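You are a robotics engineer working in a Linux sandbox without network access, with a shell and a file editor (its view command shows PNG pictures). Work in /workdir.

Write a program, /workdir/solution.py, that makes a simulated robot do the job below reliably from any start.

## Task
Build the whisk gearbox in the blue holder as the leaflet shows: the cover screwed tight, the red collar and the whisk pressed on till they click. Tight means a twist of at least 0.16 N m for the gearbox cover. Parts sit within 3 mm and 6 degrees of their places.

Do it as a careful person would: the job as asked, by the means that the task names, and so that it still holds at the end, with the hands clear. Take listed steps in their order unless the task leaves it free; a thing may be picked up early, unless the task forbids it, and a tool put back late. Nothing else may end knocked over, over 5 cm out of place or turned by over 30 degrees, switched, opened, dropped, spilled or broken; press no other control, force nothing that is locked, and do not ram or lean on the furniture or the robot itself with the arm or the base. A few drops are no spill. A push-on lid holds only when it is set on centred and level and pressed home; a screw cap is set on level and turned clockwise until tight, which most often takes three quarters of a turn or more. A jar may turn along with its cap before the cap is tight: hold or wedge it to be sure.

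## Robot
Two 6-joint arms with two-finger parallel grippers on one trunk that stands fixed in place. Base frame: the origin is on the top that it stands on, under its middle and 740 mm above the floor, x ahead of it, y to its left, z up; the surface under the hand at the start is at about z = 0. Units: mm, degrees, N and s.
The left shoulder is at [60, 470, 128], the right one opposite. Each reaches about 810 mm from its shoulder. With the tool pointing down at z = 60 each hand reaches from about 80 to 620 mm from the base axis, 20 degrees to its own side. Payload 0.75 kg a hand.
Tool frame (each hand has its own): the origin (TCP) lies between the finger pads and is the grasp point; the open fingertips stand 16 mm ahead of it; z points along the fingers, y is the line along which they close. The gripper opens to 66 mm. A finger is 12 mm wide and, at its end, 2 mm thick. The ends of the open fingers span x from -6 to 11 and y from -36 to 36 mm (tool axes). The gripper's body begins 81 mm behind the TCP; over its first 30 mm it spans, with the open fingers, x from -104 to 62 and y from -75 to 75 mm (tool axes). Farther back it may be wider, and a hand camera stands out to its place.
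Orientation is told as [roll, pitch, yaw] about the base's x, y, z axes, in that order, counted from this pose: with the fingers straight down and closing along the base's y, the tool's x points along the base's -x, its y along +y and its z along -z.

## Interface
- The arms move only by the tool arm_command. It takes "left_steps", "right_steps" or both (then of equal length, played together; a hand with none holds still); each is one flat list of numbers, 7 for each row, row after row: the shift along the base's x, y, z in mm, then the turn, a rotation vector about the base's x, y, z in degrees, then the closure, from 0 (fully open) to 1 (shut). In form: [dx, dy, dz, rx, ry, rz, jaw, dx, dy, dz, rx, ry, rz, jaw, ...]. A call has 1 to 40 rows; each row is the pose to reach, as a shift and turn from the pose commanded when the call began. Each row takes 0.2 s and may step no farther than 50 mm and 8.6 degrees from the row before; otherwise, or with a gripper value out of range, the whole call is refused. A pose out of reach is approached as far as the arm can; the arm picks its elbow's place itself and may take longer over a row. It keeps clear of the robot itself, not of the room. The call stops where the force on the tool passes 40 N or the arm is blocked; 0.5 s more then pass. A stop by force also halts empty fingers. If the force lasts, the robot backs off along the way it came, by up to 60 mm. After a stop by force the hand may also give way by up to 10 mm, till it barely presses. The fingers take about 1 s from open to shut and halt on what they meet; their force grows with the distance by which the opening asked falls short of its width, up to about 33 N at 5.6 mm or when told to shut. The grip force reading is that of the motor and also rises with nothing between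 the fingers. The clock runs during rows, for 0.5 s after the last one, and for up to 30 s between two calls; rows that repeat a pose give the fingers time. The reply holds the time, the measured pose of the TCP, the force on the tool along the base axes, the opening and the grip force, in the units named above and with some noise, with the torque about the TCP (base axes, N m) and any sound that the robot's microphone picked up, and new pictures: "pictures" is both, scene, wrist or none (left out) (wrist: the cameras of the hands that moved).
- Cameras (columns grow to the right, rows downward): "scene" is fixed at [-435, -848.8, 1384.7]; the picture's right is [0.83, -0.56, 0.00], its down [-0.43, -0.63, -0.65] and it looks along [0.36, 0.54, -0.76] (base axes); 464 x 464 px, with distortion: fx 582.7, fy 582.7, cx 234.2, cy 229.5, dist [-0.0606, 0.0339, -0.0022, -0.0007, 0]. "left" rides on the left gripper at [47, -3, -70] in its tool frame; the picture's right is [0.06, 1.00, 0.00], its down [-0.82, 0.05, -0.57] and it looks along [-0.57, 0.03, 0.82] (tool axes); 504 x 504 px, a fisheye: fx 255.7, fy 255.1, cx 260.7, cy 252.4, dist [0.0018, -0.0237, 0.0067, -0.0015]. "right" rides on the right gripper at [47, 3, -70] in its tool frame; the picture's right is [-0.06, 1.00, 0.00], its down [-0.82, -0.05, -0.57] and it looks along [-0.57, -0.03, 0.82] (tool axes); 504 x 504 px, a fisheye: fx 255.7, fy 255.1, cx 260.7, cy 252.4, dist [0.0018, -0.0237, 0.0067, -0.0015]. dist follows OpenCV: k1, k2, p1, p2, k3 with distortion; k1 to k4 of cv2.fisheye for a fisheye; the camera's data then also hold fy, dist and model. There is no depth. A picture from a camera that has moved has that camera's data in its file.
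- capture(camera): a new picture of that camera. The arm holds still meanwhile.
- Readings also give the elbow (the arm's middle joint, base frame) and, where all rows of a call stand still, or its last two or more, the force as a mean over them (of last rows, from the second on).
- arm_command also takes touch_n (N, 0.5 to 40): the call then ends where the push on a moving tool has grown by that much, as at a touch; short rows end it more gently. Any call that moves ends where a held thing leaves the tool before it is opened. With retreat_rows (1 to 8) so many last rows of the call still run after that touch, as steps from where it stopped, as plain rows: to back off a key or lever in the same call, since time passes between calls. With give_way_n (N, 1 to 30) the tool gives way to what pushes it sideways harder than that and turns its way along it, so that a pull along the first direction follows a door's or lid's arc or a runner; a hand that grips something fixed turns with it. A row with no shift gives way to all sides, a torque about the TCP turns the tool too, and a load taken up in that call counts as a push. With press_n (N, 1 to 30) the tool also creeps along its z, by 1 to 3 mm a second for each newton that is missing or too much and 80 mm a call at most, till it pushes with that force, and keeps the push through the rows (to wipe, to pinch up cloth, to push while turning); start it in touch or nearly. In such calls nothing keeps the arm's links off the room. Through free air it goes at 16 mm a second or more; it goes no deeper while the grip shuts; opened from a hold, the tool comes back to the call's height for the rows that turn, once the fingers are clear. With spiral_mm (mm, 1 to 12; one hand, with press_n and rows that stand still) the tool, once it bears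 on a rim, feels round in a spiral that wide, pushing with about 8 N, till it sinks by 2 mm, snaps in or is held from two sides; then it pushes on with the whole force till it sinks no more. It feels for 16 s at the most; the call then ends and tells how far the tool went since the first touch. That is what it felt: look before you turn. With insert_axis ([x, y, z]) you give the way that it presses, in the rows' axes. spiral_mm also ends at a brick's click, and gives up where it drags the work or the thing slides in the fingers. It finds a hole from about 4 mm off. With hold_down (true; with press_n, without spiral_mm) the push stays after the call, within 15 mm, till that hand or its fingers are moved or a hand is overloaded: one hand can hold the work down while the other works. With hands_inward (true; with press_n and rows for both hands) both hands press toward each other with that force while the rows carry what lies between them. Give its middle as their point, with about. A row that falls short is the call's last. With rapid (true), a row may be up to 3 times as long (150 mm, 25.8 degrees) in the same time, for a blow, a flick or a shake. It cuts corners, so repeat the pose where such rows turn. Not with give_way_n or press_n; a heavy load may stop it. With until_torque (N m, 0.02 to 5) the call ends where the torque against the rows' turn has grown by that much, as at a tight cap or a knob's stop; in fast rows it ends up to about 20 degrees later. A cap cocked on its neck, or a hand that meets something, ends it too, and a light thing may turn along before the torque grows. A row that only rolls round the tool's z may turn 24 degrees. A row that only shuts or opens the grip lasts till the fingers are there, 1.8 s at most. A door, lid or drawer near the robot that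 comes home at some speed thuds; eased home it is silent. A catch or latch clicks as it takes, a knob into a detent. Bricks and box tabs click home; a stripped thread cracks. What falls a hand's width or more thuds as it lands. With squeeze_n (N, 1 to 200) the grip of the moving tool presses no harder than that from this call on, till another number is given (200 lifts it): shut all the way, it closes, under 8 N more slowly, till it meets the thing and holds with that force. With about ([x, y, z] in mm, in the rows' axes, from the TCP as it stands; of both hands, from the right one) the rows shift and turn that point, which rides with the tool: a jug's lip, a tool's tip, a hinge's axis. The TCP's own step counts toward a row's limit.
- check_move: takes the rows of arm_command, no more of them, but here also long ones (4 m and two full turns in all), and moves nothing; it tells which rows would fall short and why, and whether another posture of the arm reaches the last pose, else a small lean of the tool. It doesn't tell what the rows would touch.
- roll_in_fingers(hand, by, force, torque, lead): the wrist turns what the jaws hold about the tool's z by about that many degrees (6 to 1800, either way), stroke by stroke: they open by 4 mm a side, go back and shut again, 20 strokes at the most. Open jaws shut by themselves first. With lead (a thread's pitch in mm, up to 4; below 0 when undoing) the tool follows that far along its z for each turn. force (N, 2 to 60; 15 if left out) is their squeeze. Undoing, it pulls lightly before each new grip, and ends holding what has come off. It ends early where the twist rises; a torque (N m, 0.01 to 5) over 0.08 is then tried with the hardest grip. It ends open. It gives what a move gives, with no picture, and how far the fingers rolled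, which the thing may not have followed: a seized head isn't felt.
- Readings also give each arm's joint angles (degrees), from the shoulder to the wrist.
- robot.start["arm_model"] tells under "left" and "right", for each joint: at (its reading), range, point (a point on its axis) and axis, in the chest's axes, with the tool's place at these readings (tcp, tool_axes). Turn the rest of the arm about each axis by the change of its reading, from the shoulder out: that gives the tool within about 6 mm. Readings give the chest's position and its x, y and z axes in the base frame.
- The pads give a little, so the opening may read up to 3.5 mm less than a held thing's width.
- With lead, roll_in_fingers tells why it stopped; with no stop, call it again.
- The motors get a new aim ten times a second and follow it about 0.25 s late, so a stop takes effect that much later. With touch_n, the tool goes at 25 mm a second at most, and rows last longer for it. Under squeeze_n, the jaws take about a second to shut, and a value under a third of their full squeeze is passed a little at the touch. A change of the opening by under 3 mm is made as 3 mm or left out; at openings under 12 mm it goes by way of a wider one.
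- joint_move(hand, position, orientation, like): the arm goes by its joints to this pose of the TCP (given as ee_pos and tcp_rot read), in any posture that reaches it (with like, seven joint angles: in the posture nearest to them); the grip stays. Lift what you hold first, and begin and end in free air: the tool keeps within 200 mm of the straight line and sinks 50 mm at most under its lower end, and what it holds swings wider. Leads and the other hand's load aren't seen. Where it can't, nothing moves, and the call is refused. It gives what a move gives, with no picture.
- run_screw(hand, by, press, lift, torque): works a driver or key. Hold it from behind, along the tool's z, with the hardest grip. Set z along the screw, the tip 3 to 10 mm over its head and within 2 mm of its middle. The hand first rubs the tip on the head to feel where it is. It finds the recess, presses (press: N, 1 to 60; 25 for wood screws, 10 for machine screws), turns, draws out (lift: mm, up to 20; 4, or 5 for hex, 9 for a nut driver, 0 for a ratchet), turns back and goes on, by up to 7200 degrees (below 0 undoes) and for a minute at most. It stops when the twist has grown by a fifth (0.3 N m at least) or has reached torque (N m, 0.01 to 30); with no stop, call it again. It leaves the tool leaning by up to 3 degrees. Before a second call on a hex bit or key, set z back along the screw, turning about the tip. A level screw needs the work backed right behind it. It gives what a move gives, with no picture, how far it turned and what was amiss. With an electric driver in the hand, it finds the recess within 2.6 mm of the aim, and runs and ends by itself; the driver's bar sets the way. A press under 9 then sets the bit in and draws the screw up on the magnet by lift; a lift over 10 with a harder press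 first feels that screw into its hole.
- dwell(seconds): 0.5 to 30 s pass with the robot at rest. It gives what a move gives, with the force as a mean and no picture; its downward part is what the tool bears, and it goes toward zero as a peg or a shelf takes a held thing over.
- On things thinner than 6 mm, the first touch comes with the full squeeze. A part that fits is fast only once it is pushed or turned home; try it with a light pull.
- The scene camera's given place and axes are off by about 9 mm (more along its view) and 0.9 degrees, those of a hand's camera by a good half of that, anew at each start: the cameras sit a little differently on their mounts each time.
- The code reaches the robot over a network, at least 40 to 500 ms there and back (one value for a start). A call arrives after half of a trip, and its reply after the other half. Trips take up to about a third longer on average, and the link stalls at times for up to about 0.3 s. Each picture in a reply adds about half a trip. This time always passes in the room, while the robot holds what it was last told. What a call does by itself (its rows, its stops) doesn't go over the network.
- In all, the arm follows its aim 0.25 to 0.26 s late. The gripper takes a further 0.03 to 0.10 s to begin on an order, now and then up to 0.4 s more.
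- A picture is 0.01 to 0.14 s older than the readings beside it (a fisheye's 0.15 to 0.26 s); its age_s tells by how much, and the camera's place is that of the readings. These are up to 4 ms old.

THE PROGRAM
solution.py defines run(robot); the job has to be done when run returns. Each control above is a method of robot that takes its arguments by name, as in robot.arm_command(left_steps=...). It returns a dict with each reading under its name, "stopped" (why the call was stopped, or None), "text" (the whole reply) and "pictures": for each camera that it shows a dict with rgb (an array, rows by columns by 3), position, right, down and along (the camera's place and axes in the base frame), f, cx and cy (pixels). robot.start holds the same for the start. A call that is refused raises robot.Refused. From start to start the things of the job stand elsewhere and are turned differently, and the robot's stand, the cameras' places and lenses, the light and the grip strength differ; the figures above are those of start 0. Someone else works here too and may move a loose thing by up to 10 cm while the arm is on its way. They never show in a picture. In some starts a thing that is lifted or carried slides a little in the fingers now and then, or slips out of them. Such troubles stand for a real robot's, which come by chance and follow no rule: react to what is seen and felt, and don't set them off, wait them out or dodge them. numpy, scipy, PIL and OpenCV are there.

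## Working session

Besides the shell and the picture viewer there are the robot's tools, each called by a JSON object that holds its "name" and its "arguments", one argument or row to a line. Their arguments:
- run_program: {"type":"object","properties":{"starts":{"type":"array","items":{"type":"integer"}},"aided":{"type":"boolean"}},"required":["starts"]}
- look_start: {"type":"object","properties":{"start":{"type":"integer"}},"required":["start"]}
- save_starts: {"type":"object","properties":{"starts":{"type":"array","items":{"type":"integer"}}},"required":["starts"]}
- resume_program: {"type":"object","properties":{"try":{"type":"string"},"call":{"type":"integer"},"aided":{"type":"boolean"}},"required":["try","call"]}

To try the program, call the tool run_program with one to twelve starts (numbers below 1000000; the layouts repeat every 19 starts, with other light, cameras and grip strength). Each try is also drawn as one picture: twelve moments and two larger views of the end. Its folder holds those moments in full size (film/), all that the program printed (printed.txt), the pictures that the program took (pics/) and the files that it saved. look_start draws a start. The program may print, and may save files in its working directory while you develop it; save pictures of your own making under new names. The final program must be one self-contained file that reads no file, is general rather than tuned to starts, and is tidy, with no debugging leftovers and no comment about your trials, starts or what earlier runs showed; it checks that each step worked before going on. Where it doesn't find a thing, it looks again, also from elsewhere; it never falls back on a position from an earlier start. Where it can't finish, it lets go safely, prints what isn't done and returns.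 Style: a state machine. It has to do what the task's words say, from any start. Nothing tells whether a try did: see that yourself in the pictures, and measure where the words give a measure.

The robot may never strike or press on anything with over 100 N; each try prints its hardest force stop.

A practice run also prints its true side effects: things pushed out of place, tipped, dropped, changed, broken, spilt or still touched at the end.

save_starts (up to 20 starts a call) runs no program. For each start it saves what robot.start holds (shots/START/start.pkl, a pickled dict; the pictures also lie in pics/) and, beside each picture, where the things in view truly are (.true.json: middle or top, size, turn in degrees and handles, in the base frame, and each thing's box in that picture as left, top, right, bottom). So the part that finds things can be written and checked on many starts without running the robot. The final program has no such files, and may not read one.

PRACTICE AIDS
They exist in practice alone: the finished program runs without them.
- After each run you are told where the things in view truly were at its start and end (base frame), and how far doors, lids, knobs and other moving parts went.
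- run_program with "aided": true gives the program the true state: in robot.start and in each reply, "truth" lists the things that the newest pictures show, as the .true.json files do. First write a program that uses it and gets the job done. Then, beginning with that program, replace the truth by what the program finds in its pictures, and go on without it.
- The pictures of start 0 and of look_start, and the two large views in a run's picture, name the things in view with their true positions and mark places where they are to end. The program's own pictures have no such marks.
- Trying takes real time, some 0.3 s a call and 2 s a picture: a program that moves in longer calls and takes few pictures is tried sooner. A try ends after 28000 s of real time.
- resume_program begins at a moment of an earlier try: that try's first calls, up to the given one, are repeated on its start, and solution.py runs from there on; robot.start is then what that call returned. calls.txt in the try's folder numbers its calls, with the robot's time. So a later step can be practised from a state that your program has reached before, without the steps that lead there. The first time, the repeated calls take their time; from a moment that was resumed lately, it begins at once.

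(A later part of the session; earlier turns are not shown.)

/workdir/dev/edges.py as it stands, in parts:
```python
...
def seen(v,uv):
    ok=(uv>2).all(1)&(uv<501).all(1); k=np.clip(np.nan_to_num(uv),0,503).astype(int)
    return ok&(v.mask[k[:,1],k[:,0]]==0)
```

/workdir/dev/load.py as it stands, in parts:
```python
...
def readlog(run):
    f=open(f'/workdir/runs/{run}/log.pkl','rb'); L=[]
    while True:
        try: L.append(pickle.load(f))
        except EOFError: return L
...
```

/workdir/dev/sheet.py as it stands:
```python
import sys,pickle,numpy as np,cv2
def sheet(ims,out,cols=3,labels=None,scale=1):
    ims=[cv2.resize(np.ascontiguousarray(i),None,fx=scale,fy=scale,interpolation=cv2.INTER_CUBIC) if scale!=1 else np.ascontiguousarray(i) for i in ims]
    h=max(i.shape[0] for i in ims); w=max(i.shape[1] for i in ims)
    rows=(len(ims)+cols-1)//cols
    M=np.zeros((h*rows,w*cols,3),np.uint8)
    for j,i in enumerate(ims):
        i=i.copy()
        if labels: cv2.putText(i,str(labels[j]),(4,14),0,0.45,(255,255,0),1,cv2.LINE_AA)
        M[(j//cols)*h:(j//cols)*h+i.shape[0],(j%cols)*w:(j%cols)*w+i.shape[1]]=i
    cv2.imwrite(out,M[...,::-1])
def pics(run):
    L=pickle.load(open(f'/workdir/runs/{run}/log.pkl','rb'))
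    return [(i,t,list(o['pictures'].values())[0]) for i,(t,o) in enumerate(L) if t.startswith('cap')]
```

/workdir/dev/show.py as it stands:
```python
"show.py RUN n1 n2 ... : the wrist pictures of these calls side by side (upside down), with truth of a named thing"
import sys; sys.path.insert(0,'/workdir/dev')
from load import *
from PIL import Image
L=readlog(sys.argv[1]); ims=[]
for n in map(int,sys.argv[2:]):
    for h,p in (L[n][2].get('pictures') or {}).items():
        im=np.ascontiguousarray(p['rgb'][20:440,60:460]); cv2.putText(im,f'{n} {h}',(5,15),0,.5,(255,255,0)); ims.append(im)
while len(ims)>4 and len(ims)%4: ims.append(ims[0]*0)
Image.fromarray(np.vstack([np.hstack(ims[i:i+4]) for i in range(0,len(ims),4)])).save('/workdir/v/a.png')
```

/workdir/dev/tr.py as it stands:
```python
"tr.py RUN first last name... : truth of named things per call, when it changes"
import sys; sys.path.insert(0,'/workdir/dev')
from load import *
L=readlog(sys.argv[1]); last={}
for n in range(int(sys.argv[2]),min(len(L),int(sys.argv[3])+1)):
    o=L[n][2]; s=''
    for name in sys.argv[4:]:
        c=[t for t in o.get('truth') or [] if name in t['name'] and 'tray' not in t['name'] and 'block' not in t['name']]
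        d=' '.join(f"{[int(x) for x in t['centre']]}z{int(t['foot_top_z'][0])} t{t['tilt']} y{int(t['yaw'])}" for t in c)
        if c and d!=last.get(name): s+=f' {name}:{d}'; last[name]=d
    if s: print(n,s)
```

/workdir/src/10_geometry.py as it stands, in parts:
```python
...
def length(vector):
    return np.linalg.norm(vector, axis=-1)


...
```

View /workdir/v/a.png

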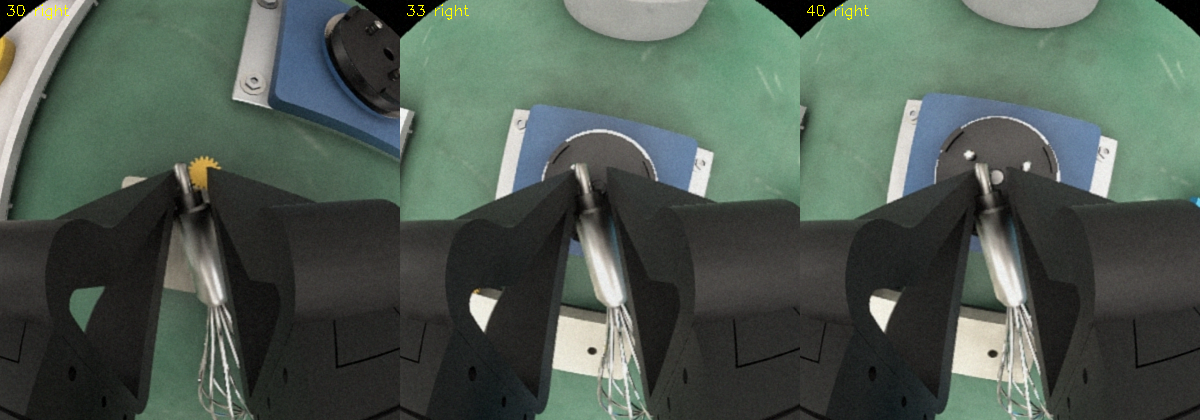

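```bash
cd /workdir; head -9 runs/031_start11/out.txt | cut -c1-200; python dev/tr.py 031_start11 0 45 pinion; python dev/show.py 031_start11 23 25 27 28; grep -n "pin deck" runs/031_start17/out.txt | cut -c1-190; grep "black planet" runs/031_start17/out.txt | cut -c1-190 | sed -n 2,13p
```

```text
  20 t  66.6 survey     [('white p', [216, 194, 4]), ('yellow ', [255, -164, 4]), ('black p', [277, 193, 4]), ('black p', [279, 321, 4]), ('spindle', [349, -164, 4]), ('gearbox', [348, -264, 4]), ('br
     cpu 45
  23 t  92.1 approach   brass pinion r op 30.1 F[0.5 0.1 3. ] at[103.  -10.7   0. ] lean37 presence0.03 TRUE[84, -61, 6] z-2 tilt90 yaw-24 
  25 t 100.4 search     [('white p', [216, 194, 4]), ('yellow ', [255, -164, 4]), ('black p', [277, 193, 4]), ('black p', [279, 321, 4]), ('spindle', [349, -164, 4]), ('gearbox', [348, -264, 4]), ('wh
  27 t 112.2 approach   brass pinion r op 30.1 F[ 0.9 -0.2  3.4] at[ 79.5 -67.6   0. ] lean38 presence0.60 TRUE[84, -61, 6] z-2 tilt90 yaw-24 
30 TROUBLE in grasp the fingers shut to 0 mm on the brass pinion
  34 t 124.2 back_off   brass pinion r op  9.9 F[ 1.8  6.8 -4.8] presence0.66 TRUE[84, -61, 6] z-2 tilt90 yaw-24 
  34 t 124.2 approach   brass pinion r op  9.9 F[ 1.8  6.8 -4.8] at[ 79.  -67.7  -0. ] lean38  TRUE[84, -61, 6] z-2 tilt90 yaw-24 
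  36 t 131.7 search     [('white p', [216, 194, 4]), ('yellow ', [255, -164, 4]), ('black p', [277, 193, 4]), ('black p', [279, 321, 4]), ('spindle', [349, -164, 4]), ('gearbox', [348, -264, 4]), ('wh
0  pinion:[108, -7, 9]z0 t0 y-52
22  pinion:[87, -53, 7]z-2 t102 y-19
23  pinion:[84, -61, 6]z-2 t90 y-24
41  pinion:[82, -60, 6]z-1 t90 y-24
33: 101 t 261.1 approach   pin deck     r op 66.1 F[0.8 0.3 3.7] at[ 151.6 -152.1    4.2] lean38 presence0.81 TRUE[156, -149, 17] z4 tilt0 yaw-90 
34: 104 t 267.0 grasp      pin deck     r op 50.8 F[-2.1 -2.1  0.8] at[ 151.3 -152.8    4.3] lean38 held[ 7.8 -0.1 21.6] fit0.75 presence0.80 TRUE[157, -149, 17] z4 tilt0 yaw-90 
35: 106 t 272.3 carry      pin deck     r op 50.8 F[0.9 1.  2.9] miss[ 0.4 -0.7 13.5] held[ 7.8 -0.1 21.6] tilt0.5  TRUE[152, 108, 77] z64 tilt1 yaw-88 
36: 109 t 276.9 aim        pin deck     r op 50.8 F[ 0.4 -0.4 -5.6] miss[ 0.7 -0.2 11.5] held[ 9.  -0.  19.7] tilt0.3 fit0.68 TRUE[150, 111, 75] z62 tilt0 yaw-89 
37: 110 t 278.4 lift_again pin deck     r op 50.8 F[-0.3  1.1 -5.5] miss[-0.8  0.3 15.8] held[ 9.  -0.  19.7] tilt0.3  TRUE[148, 112, 80] z66 tilt1 yaw-89 
38: 111 t 280.4 aim        pin deck     r op 50.8 F[2.1 2.3 2.8] miss[0.1 0.5 3.7] held[ 9.2 -0.  19.3] tilt0.2 fit0.67 TRUE[150, 112, 68] z54 tilt0 yaw-89 
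39: 112 t 283.1 land       pin deck     r op 50.8 F[-2.7 -4.3  9.5] miss[-0.2  3.2 -3.2] held[ 9.2 -0.  19.3] tilt0.9  TRUE[149, 114, 61] z47 tilt2 yaw-89 
40: 113 t 285.4 lift_again pin deck     r op 50.8 F[ 0.8  1.  -6. ] miss[-1.4  0.1 15.5] held[ 9.2 -0.  19.3] tilt0.3  TRUE[147, 111, 80] z65 tilt3 yaw-89 
41: 118 t 292.6 aim        pin deck     r op 50.8 F[0.7 0.8 2.8] miss[-0.8  0.3  1.6] held[ 8.8 -0.  20.8] tilt0.2 fit0.41 TRUE[149, 112, 66] z52 tilt3 yaw-90 
42: 120 t 297.0 land       pin deck     r op 50.8 F[-1.1 -2.7  8.5] miss[ -0.    1.6 -14.2] held[ 8.8 -0.  20.8] tilt0.4  TRUE[149, 113, 51] z36 tilt4 yaw-90 
43: 123 t 302.3 release    pin deck     r op 60.5 F[ 2.3 11.1 -3.5] local[ 0.1  2.  36.1] presence0.92 TRUE[150, 111, 49] z36 tilt0 yaw-89 
 131 t 319.3 grasp      black planet l op 11.5 F[ 0.4 -0.1  1.1] at[272.5 278.5   4.1] lean12 held[ 2.9  0.  18.9] fit1.00 presence0.74 TRUE[273, 282, 9] z4 tilt0 yaw-90 
 133 t 324.1 carry      black planet l op 11.5 F[ 1.3 -1.4  2.8] miss[ 1.7  0.5 16. ] held[ 2.9  0.  18.9] tilt0.3  TRUE[164, 115, 84] z79 tilt0 yaw-66 
 136 t 328.8 aim        black planet l op 11.5 F[ 0.8 -1.8  3.1] miss[0.2 0.3 2.2] held[ 2.9 -0.  18.7] tilt0.2 fit0.86 TRUE[162, 114, 69] z64 tilt0 yaw-61 
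 137 t 331.3 land       black planet l op 11.5 F[ 1.2  1.6 18.5] miss[ 0.4 -2.4 -1.5] held[ 2.9 -0.  18.7] tilt1.0  TRUE[163, 112, 67] z62 tilt2 yaw-60 
 138 t 333.4 lift_again black planet l op 11.5 F[-0.8  1.1 -5.9] miss[-1.8  2.  13.1] held[ 2.9 -0.  18.7] tilt0.2  TRUE[161, 116, 81] z76 tilt1 yaw-60 
 140 t 336.7 aim        black planet l op 11.5 F[ 0.6 -0.1  3.9] miss[-0.2  0.4  3.3] held[ 2.4  0.1 18.3] tilt0.2 fit0.75 TRUE[161, 113, 71] z67 tilt1 yaw-55 
 141 t 339.1 land       black planet l op 11.5 F[ 1.1  0.1 12.2] miss[ 1.4 -2.9 -4.7] held[ 2.4  0.1 18.3] tilt0.8  TRUE[163, 110, 64] z59 tilt2 yaw-55 
 142 t 341.5 lift_again black planet l op 11.5 F[ 0.4  0.3 -5.2] miss[-0.7  0.9 12.1] held[ 2.4  0.1 18.3] tilt0.3  TRUE[161, 114, 81] z76 tilt1 yaw-55 
 145 t 345.8 aim        black planet l op 11.5 F[ 1.8 -6.8 -0.8] miss[-0.5  0.1  3.8] held[ 2.2  0.  18. ] tilt0.3 fit0.80 TRUE[161, 113, 72] z67 tilt1 yaw-60 
 146 t 348.3 land       black planet l op 11.5 F[-0.5  1.8 18.6] miss[ 0.2 -1.8 -1.6] held[ 2.2  0.  18. ] tilt1.0  TRUE[161, 111, 67] z62 tilt2 yaw-59 
 147 t 350.4 lift_again black planet l op 11.5 F[-0.8  1.4 -5.2] miss[-1.   1.7 13.8] held[ 2.2  0.  18. ] tilt0.1  TRUE[160, 115, 82] z78 tilt1 yaw-60 
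 149 t 353.8 aim        black planet l op 11.5 F[ 0.8 -2.5  3.8] miss[ 0.4 -0.5  3.2] held[ 2.3  0.1 18.1] tilt0.2 fit0.90 TRUE[160, 112, 71] z67 tilt1 yaw-54 
```

View /workdir/v/a.png

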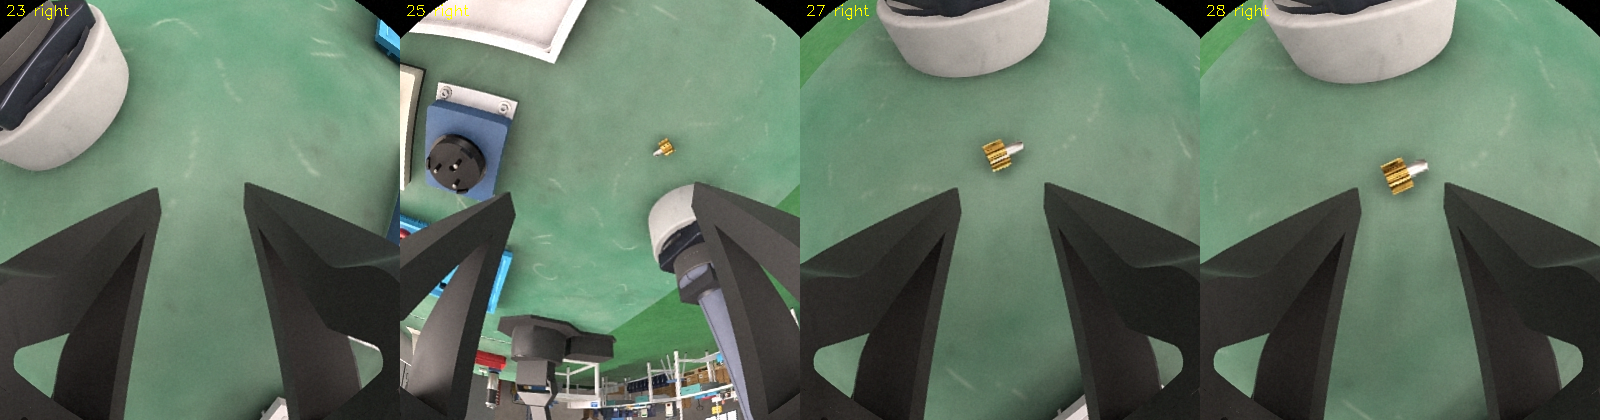

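```bash
cd /workdir; awk '$1>=17 && $1<=23' runs/031_start11/moves.txt | cut -c1-100; python - <<'E'
import sys; sys.path.insert(0,'/workdir/dev')
from load import *
for run,rng in (('031_start11',range(18,24)),):
    L=readlog(run)
    for n in rng:
        o=L[n][2]
        if 'clock' in o: print(n,L[n][0],o['clock'],o['left_ee_pos'],o['right_ee_pos'],o['right_tcp_rot'],[t['centre'] for t in o.get('truth',[]) if 'pinion' in t['name']])
# all jumps of things in all runs
for run in sorted(os.listdir('runs')):
    if not os.path.exists(f'runs/{run}/log.pkl') or not run.startswith(('020','031')): continue
    L=readlog(run); seen=[]
    for n,(name,k,o) in enumerate(L):
        if 'left_ee_pos' not in o: continue
        hands=np.array([o['left_ee_pos'],o['right_ee_pos']])
        for t in o.get('truth') or []:
            c=np.array(t['centre'])
            if not any(s[0]==t['name'] and length(s[1]-c)<8 for s in seen):
                if n>20 and c[2]<40 and length(hands-c).min()>40 and length(c[:2]-[t2['centre'] for t2 in sum([x[2].get('truth') or [] for x in L[:22]],[]) if t2['name']=='gear base'][0][:2])>30: print(run,n,t['name'],c,'tilt',t['tilt'],'hand dist',length(hands-c).min().round(),'was',[s[1].tolist() for s in seen if s[0]==t['name']][:3])
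                seen.append((t['name'],c))
E
```

```text
18 r 13 goal [204.6 -21.8 197.4] err [-0.3 -0.3 -2.4 -0.5 -0.   0.2] F [-3.4 -9.1 -3. ] op 66.0
20 r 21 goal [260.8   1.6 118.5] err [ 0.4  0.2 -1.1 -0.9  1.  -0.1] F [ -4.7 -11.2  -1.6] op 66.0
22 r 28 goal [134.4 -11.3  86.4] err [ 1.4 -0.9  1.1 -0.1 -0.5 -0.1] F [ 3.9  9.4 -1.5] op 30.1
23 r 40 goal [118.1 -36.8  44.8] err [-0.3 -0.7  0.9 -0.4 -0.4 -0.1] F [0.5 0.1 3. ] op 30.1
18 arm_command 58.7 [251.0, 303.7, 200.6] [205.5, -17.7, 196.4] [2.3, 0.7, 30.8] [[108.0, -7.0, 9.0]]
20 arm_command 66.6 [250.5, 304.4, 200.2] [263.8, 5.0, 120.5] [0.0, -2.9, 150.2] [[108.0, -7.0, 9.0]]
22 arm_command 88.6 [249.8, 305.5, 200.5] [142.6, -8.1, 94.0] [28.0, 21.0, 1.9] [[87.0, -53.0, 7.0]]
23 arm_command 92.1 [249.7, 305.5, 200.6] [127.2, -34.1, 51.1] [1.0, 38.9, -61.7] [[84.0, -61.0, 6.0]]
020_start0 93 whisk block [364.  13.   9.] tilt 0 hand dist 134.0 was []
020_start16 74 white planet gear [192. 203.   9.] tilt 0 hand dist 81.0 was [[169.0, 260.0, 9.0], [159.0, 196.0, 9.0], [149.0, 132.0, 9.0]]
020_start5 24 whisk block [375.  10.   9.] tilt 0 hand dist 155.0 was []
020_start5 178 black planet gear [250.  46.  25.] tilt 0 hand dist 44.0 was [[158.0, 306.0, 9.0], [178.0, 244.0, 9.0], [199.0, 182.0, 9.0]]
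031_start1 97 whisk block [325. -40.   9.] tilt 0 hand dist 147.0 was []
031_start1 444 wire whisk [ 338. -272.   28.] tilt 96 hand dist 46.0 was [[291.0, -158.0, 15.0], [260.0, -21.0, 159.0], [255.0, -23.0, 150.0]]
031_start1 495 wire whisk [ 313. -207.   34.] tilt 106 hand dist 270.0 was [[291.0, -158.0, 15.0], [260.0, -21.0, 159.0], [255.0, -23.0, 150.0]]
031_start11 22 brass pinion [ 87. -53.   7.] tilt 102 hand dist 113.0 was [[108.0, -7.0, 9.0]]
031_start11 23 brass pinion [ 84. -61.   6.] tilt 90 hand dist 68.0 was [[108.0, -7.0, 9.0], [87.0, -53.0, 7.0]]
031_start17 83 white gear tray [201. -99.   8.] tilt 0 hand dist 71.0 was []
031_start2 59 white planet gear [190. 190.   9.] tilt 0 hand dist 87.0 was [[213.0, 328.0, 9.0], [210.0, 263.0, 9.0], [208.0, 198.0, 9.0]]
031_start2 310 whisk block [397.   2.   9.] tilt 0 hand dist 68.0 was []
031_start2 358 wire whisk [303. 104.  16.] tilt 81 hand dist 153.0 was [[358.0, 39.0, 15.0], [347.0, 40.0, 15.0], [249.0, 11.0, 180.0]]
031_start2 359 wire whisk [311. 108.  15.] tilt 81 hand dist 202.0 was [[358.0, 39.0, 15.0], [347.0, 40.0, 15.0], [249.0, 11.0, 180.0]]
031_start3 330 wire whisk [ 339. -340.   22.] tilt 86 hand dist 207.0 was [[299.0, 115.0, 15.0], [290.0, 60.0, 139.0], [248.0, 10.0, 180.0]]
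031_start4 42 wire whisk [201.  51.  34.] tilt 107 hand dist 59.0 was [[284.0, -37.0, 24.0], [201.0, 31.0, 58.0], [207.0, 37.0, 61.0]]
031_start4 64 wire whisk [195.  60.  32.] tilt 105 hand dist 65.0 was [[284.0, -37.0, 24.0], [201.0, 31.0, 58.0], [207.0, 37.0, 61.0]]
031_start4 70 wire whisk [201.  51.  24.] tilt 94 hand dist 57.0 was [[284.0, -37.0, 24.0], [201.0, 31.0, 58.0], [207.0, 37.0, 61.0]]
031_start4 105 yellow bell gear [ 153. -246.   17.] tilt 0 hand dist 65.0 was [[171.0, -210.0, 17.0]]
```

```bash
cd /workdir; f() { sed -E 's/ t *[0-9.]+ / /; s/ op *[0-9.]+//; s/ +/ /g' | cut -c1-150; }; grep "brass bush" runs/031_start1/out.txt | grep -v lift_again| f | head -15; grep "pin deck" runs/031_start4/out.txt | grep -v lift_again | f | head -8;  grep "pin deck" runs/031_start4/out.txt | f | tail -5; python dev/show.py 031_start1 195 197 201 205; cp v/a.png v/b.png;  python dev/show.py 031_start17 123 133 137 141
```

```text
 192 approach brass bush l F[1. 0.2 3.5] at[249.1 238. 4. ] lean12 presence0.71 TRUE[248, 237, 9] z4 tilt0 yaw-123 
 195 grasp brass bush l F[ 0.5 -1.2 6.2] at[249.3 238. 4. ] lean12 held[ 3.4 0.1 19.8] fit0.57 presence0.60 TRUE[247, 237, 9] z4 tilt0 yaw-119 
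 197 carry brass bush l F[ 4.5 -12.2 3. ] miss[-0.7 -0.4 20.8] held[ 3.4 0.1 19.8] tilt0.4 TRUE[200, -40, 119] z114 tilt0 yaw-104 
 200 aim brass bush l F[ 6.5 -17.9 2. ] miss[ 0.7 -0.2 4.3] held[ 3.2 0.1 19.1] tilt0.1 fit0.41 TRUE[197, -39, 101] z96 tilt0 yaw-103 
 201 land brass bush l F[ 2. -4.6 3.9] miss[ 0.5 -0.4 0.5] held[ 3.2 0.1 19.1] tilt1.3 TRUE[197, -39, 97] z93 tilt1 yaw-104 
 204 aim brass bush l F[ 1.2 -2.2 1.1] miss[0.1 0.6 1. ] held[ 3.3 0.1 18.7] tilt0.1 fit0.43 TRUE[195, -36, 97] z93 tilt0 yaw-104 
 205 land brass bush l F[ 2.1 -3.2 14.7] miss[-0.8 -0.8 -2.1] held[ 3.3 0.1 18.7] tilt0.6 TRUE[194, -38, 95] z89 tilt17 yaw-104 
 209 aim brass bush l F[ 1.7 -4.9 -1.7] miss[ 0.1 -0.3 4.9] held[ 4.6 0.1 17.9] tilt0.1 fit0.62 TRUE[196, -39, 101] z95 tilt18 yaw-104 
 210 land brass bush l F[ 2.6 -8. 13.1] miss[ 0.4 -0.6 -1.1] held[ 4.6 0.1 17.9] tilt0.9 TRUE[196, -39, 96] z89 tilt18 yaw-105 
 213 aim brass bush l F[ 6.9 -17.4 1. ] miss[-0.2 0.4 3.2] held[ 4.9 0.1 17. ] tilt0.1 fit0.72 TRUE[194, -38, 99] z92 tilt18 yaw-104 
 214 land brass bush l F[ 2.6 -4.9 15.6] miss[-0.8 -0.7 -1.9] held[ 4.9 0.1 17. ] tilt0.7 TRUE[194, -39, 94] z87 tilt27 yaw-105 
 217 aim brass bush l F[ 6.1 -18.5 1.6] miss[0.1 0.7 2.5] held[ 0.4 0.1 16.1] tilt0.4 fit0.19 TRUE[192, -38, 99] z91 tilt27 yaw-105 
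 218 land brass bush l F[ 2.2 -4.6 14.8] miss[-0.1 -0.6 -2.9] held[ 0.4 0.1 16.1] tilt0.6 TRUE[192, -39, 94] z86 tilt31 yaw-105 
 220 back_off brass bush l F[-4.5 13.8 -2.8] TRUE[192, -38, 111] z103 tilt31 yaw-105 
 226 put_down brass bush l F[ 1.2 -0.8 -4.4] at[249.3 238. 4. ] lean13 TRUE[246, 238, 9] z4 tilt0 yaw180 
 123 approach pin deck r F[0.4 1. 4.3] at[ 148. -309.3 4.2] lean12 presence0.83 TRUE[153, -308, 17] z4 tilt0 yaw-100 
 127 grasp pin deck r F[-0.3 -0.8 4.5] at[ 148.1 -309.2 4.3] lean12 held[ 2.6 -0.1 22.6] fit0.57 presence0.81 TRUE[153, -308, 17] z4 tilt0 yaw-100 
 129 carry pin deck r F[0.5 0.2 3.6] miss[ 0.4 0.1 14.6] held[ 2.6 -0.1 22.6] tilt0.6 TRUE[151, 10, 80] z67 tilt1 yaw162 
 130 aim pin deck r F[0. 1.8 3.3] miss[ 0.4 -0.4 4.5] held[ 3.2 0.1 21.3] tilt0.8 fit0.82 TRUE[150, 10, 69] z55 tilt1 yaw163 
 132 land pin deck r F[ 1. 1.3 16.8] miss[ 0.6 1.3 -11.5] held[ 3.2 0.1 21.3] tilt0.4 TRUE[151, 11, 53] z40 tilt0 yaw164 
 134 aim pin deck r F[-0.9 -1.8 1.9] miss[-0.5 -0.3 5.4] held[ 3.2 0.1 21.1] tilt0.3 fit0.82 TRUE[149, 10, 70] z57 tilt0 yaw166 
 136 land pin deck r F[ 0.5 2.2 17.3] miss[ 0.3 1.5 -11.4] held[ 3.2 0.1 21.1] tilt0.5 TRUE[150, 12, 53] z40 tilt0 yaw165 
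 140 aim pin deck r F[0.6 2.3 2.3] miss[-0.4 0. 2.4] held[ 3.2 0.1 21. ] tilt0.0 fit0.78 TRUE[150, 10, 67] z53 tilt0 yaw166 
 166 grasp pin deck r F[3.1 2.1 5. ] at[ 147.2 -308.9 4.4] lean12 held[ 2.6 -0.1 21.7] fit0.62 presence0.80 TRUE[153, -309, 17] z4 tilt0 yaw-157 
 168 carry pin deck r F[-0.4 1.1 2.6] miss[-1.4 -0.6 14.6] held[ 2.6 -0.1 21.7] tilt0.6 TRUE[149, 9, 79] z66 tilt1 yaw150 
 169 aim pin deck r F[-0.3 2.4 2. ] miss[ 0. -0.4 3.8] held[ 2.6 0. 21.1] tilt0.2 fit0.77 TRUE[150, 9, 67] z54 tilt0 yaw149 
 171 land pin deck r F[ 2.3 3.6 11.1] miss[ 0.3 0.4 -15.5] held[ 2.6 0. 21.1] tilt0.1 TRUE[150, 10, 49] z36 tilt0 yaw149 
 174 release pin deck r F[ 0.1 1.7 -5.2] local[ 0.4 0.4 36.2] presence0.87 TRUE[150, 11, 49] z36 tilt0 yaw149 
```

View /workdir/v/b.png

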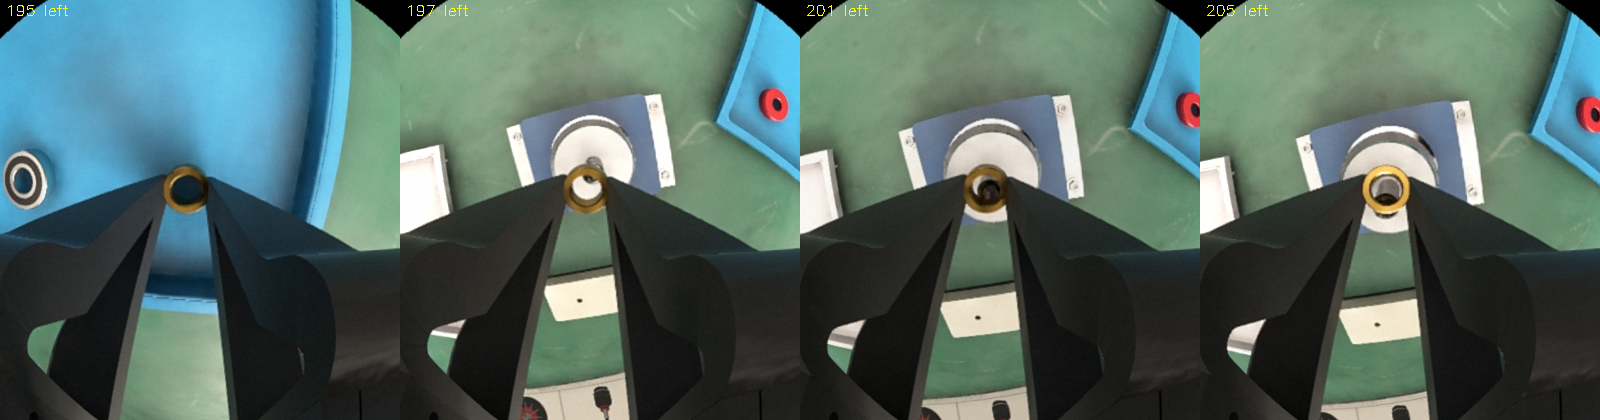

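View /workdir/v/a.png

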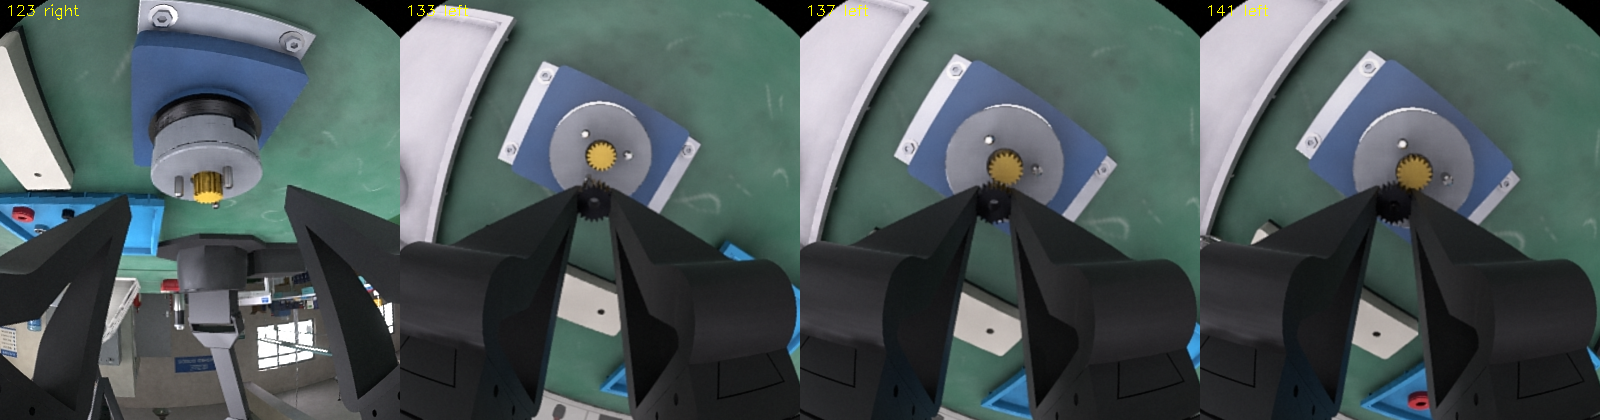

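```bash
cd /workdir; wc -l src/*.py dev/*.py; ls runs | tail -5
```

```text
   174 src/10_geometry.py
   189 src/20_camera.py
   239 src/30_calibration.py
   200 src/40_arm.py
    79 src/45_map.py
   167 src/50_parts.py
   100 src/55_whisk.py
   172 src/60_bench.py
   454 src/70_build.py
    73 dev/ba.py
    32 dev/ba2.py
    44 dev/ba3.py
    32 dev/base.py
    32 dev/cam.py
    18 dev/e1.py
    33 dev/e2.py
    26 dev/e3.py
    45 dev/e4.py
    35 dev/e5.py
     5 dev/ed.py
    45 dev/edges.py
    36 dev/fing.py
    29 dev/hook.py
    33 dev/kin.py
    30 dev/load.py
    26 dev/model.py
    19 dev/mot.py
    20 dev/plot.py
    43 dev/replay.py
    14 dev/sheet.py
    10 dev/show.py
    17 dev/sm.py
    29 dev/t_cal.py
    31 dev/t_col.py
    26 dev/t_cov.py
    28 dev/t_dim.py
    13 dev/t_dim2.py
     6 dev/t_find.py
    16 dev/t_hold.py
    11 dev/t_lay.py
    17 dev/t_map.py
     9 dev/t_mot.py
    21 dev/t_mot2.py
    13 dev/t_mot3.py
    18 dev/t_parts.py
    14 dev/t_tint.py
     4 dev/t_tray.py
    11 dev/tr.py
    65 dev/trace.py
    78 dev/x1.py
    24 dev/x2.py
    11 dev/x3.py
    36 dev/x4.py
    15 dev/x5.py
    10 dev/y1.py
  2977 total
031_start11
031_start17
031_start2
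031_start3
031_start4
```

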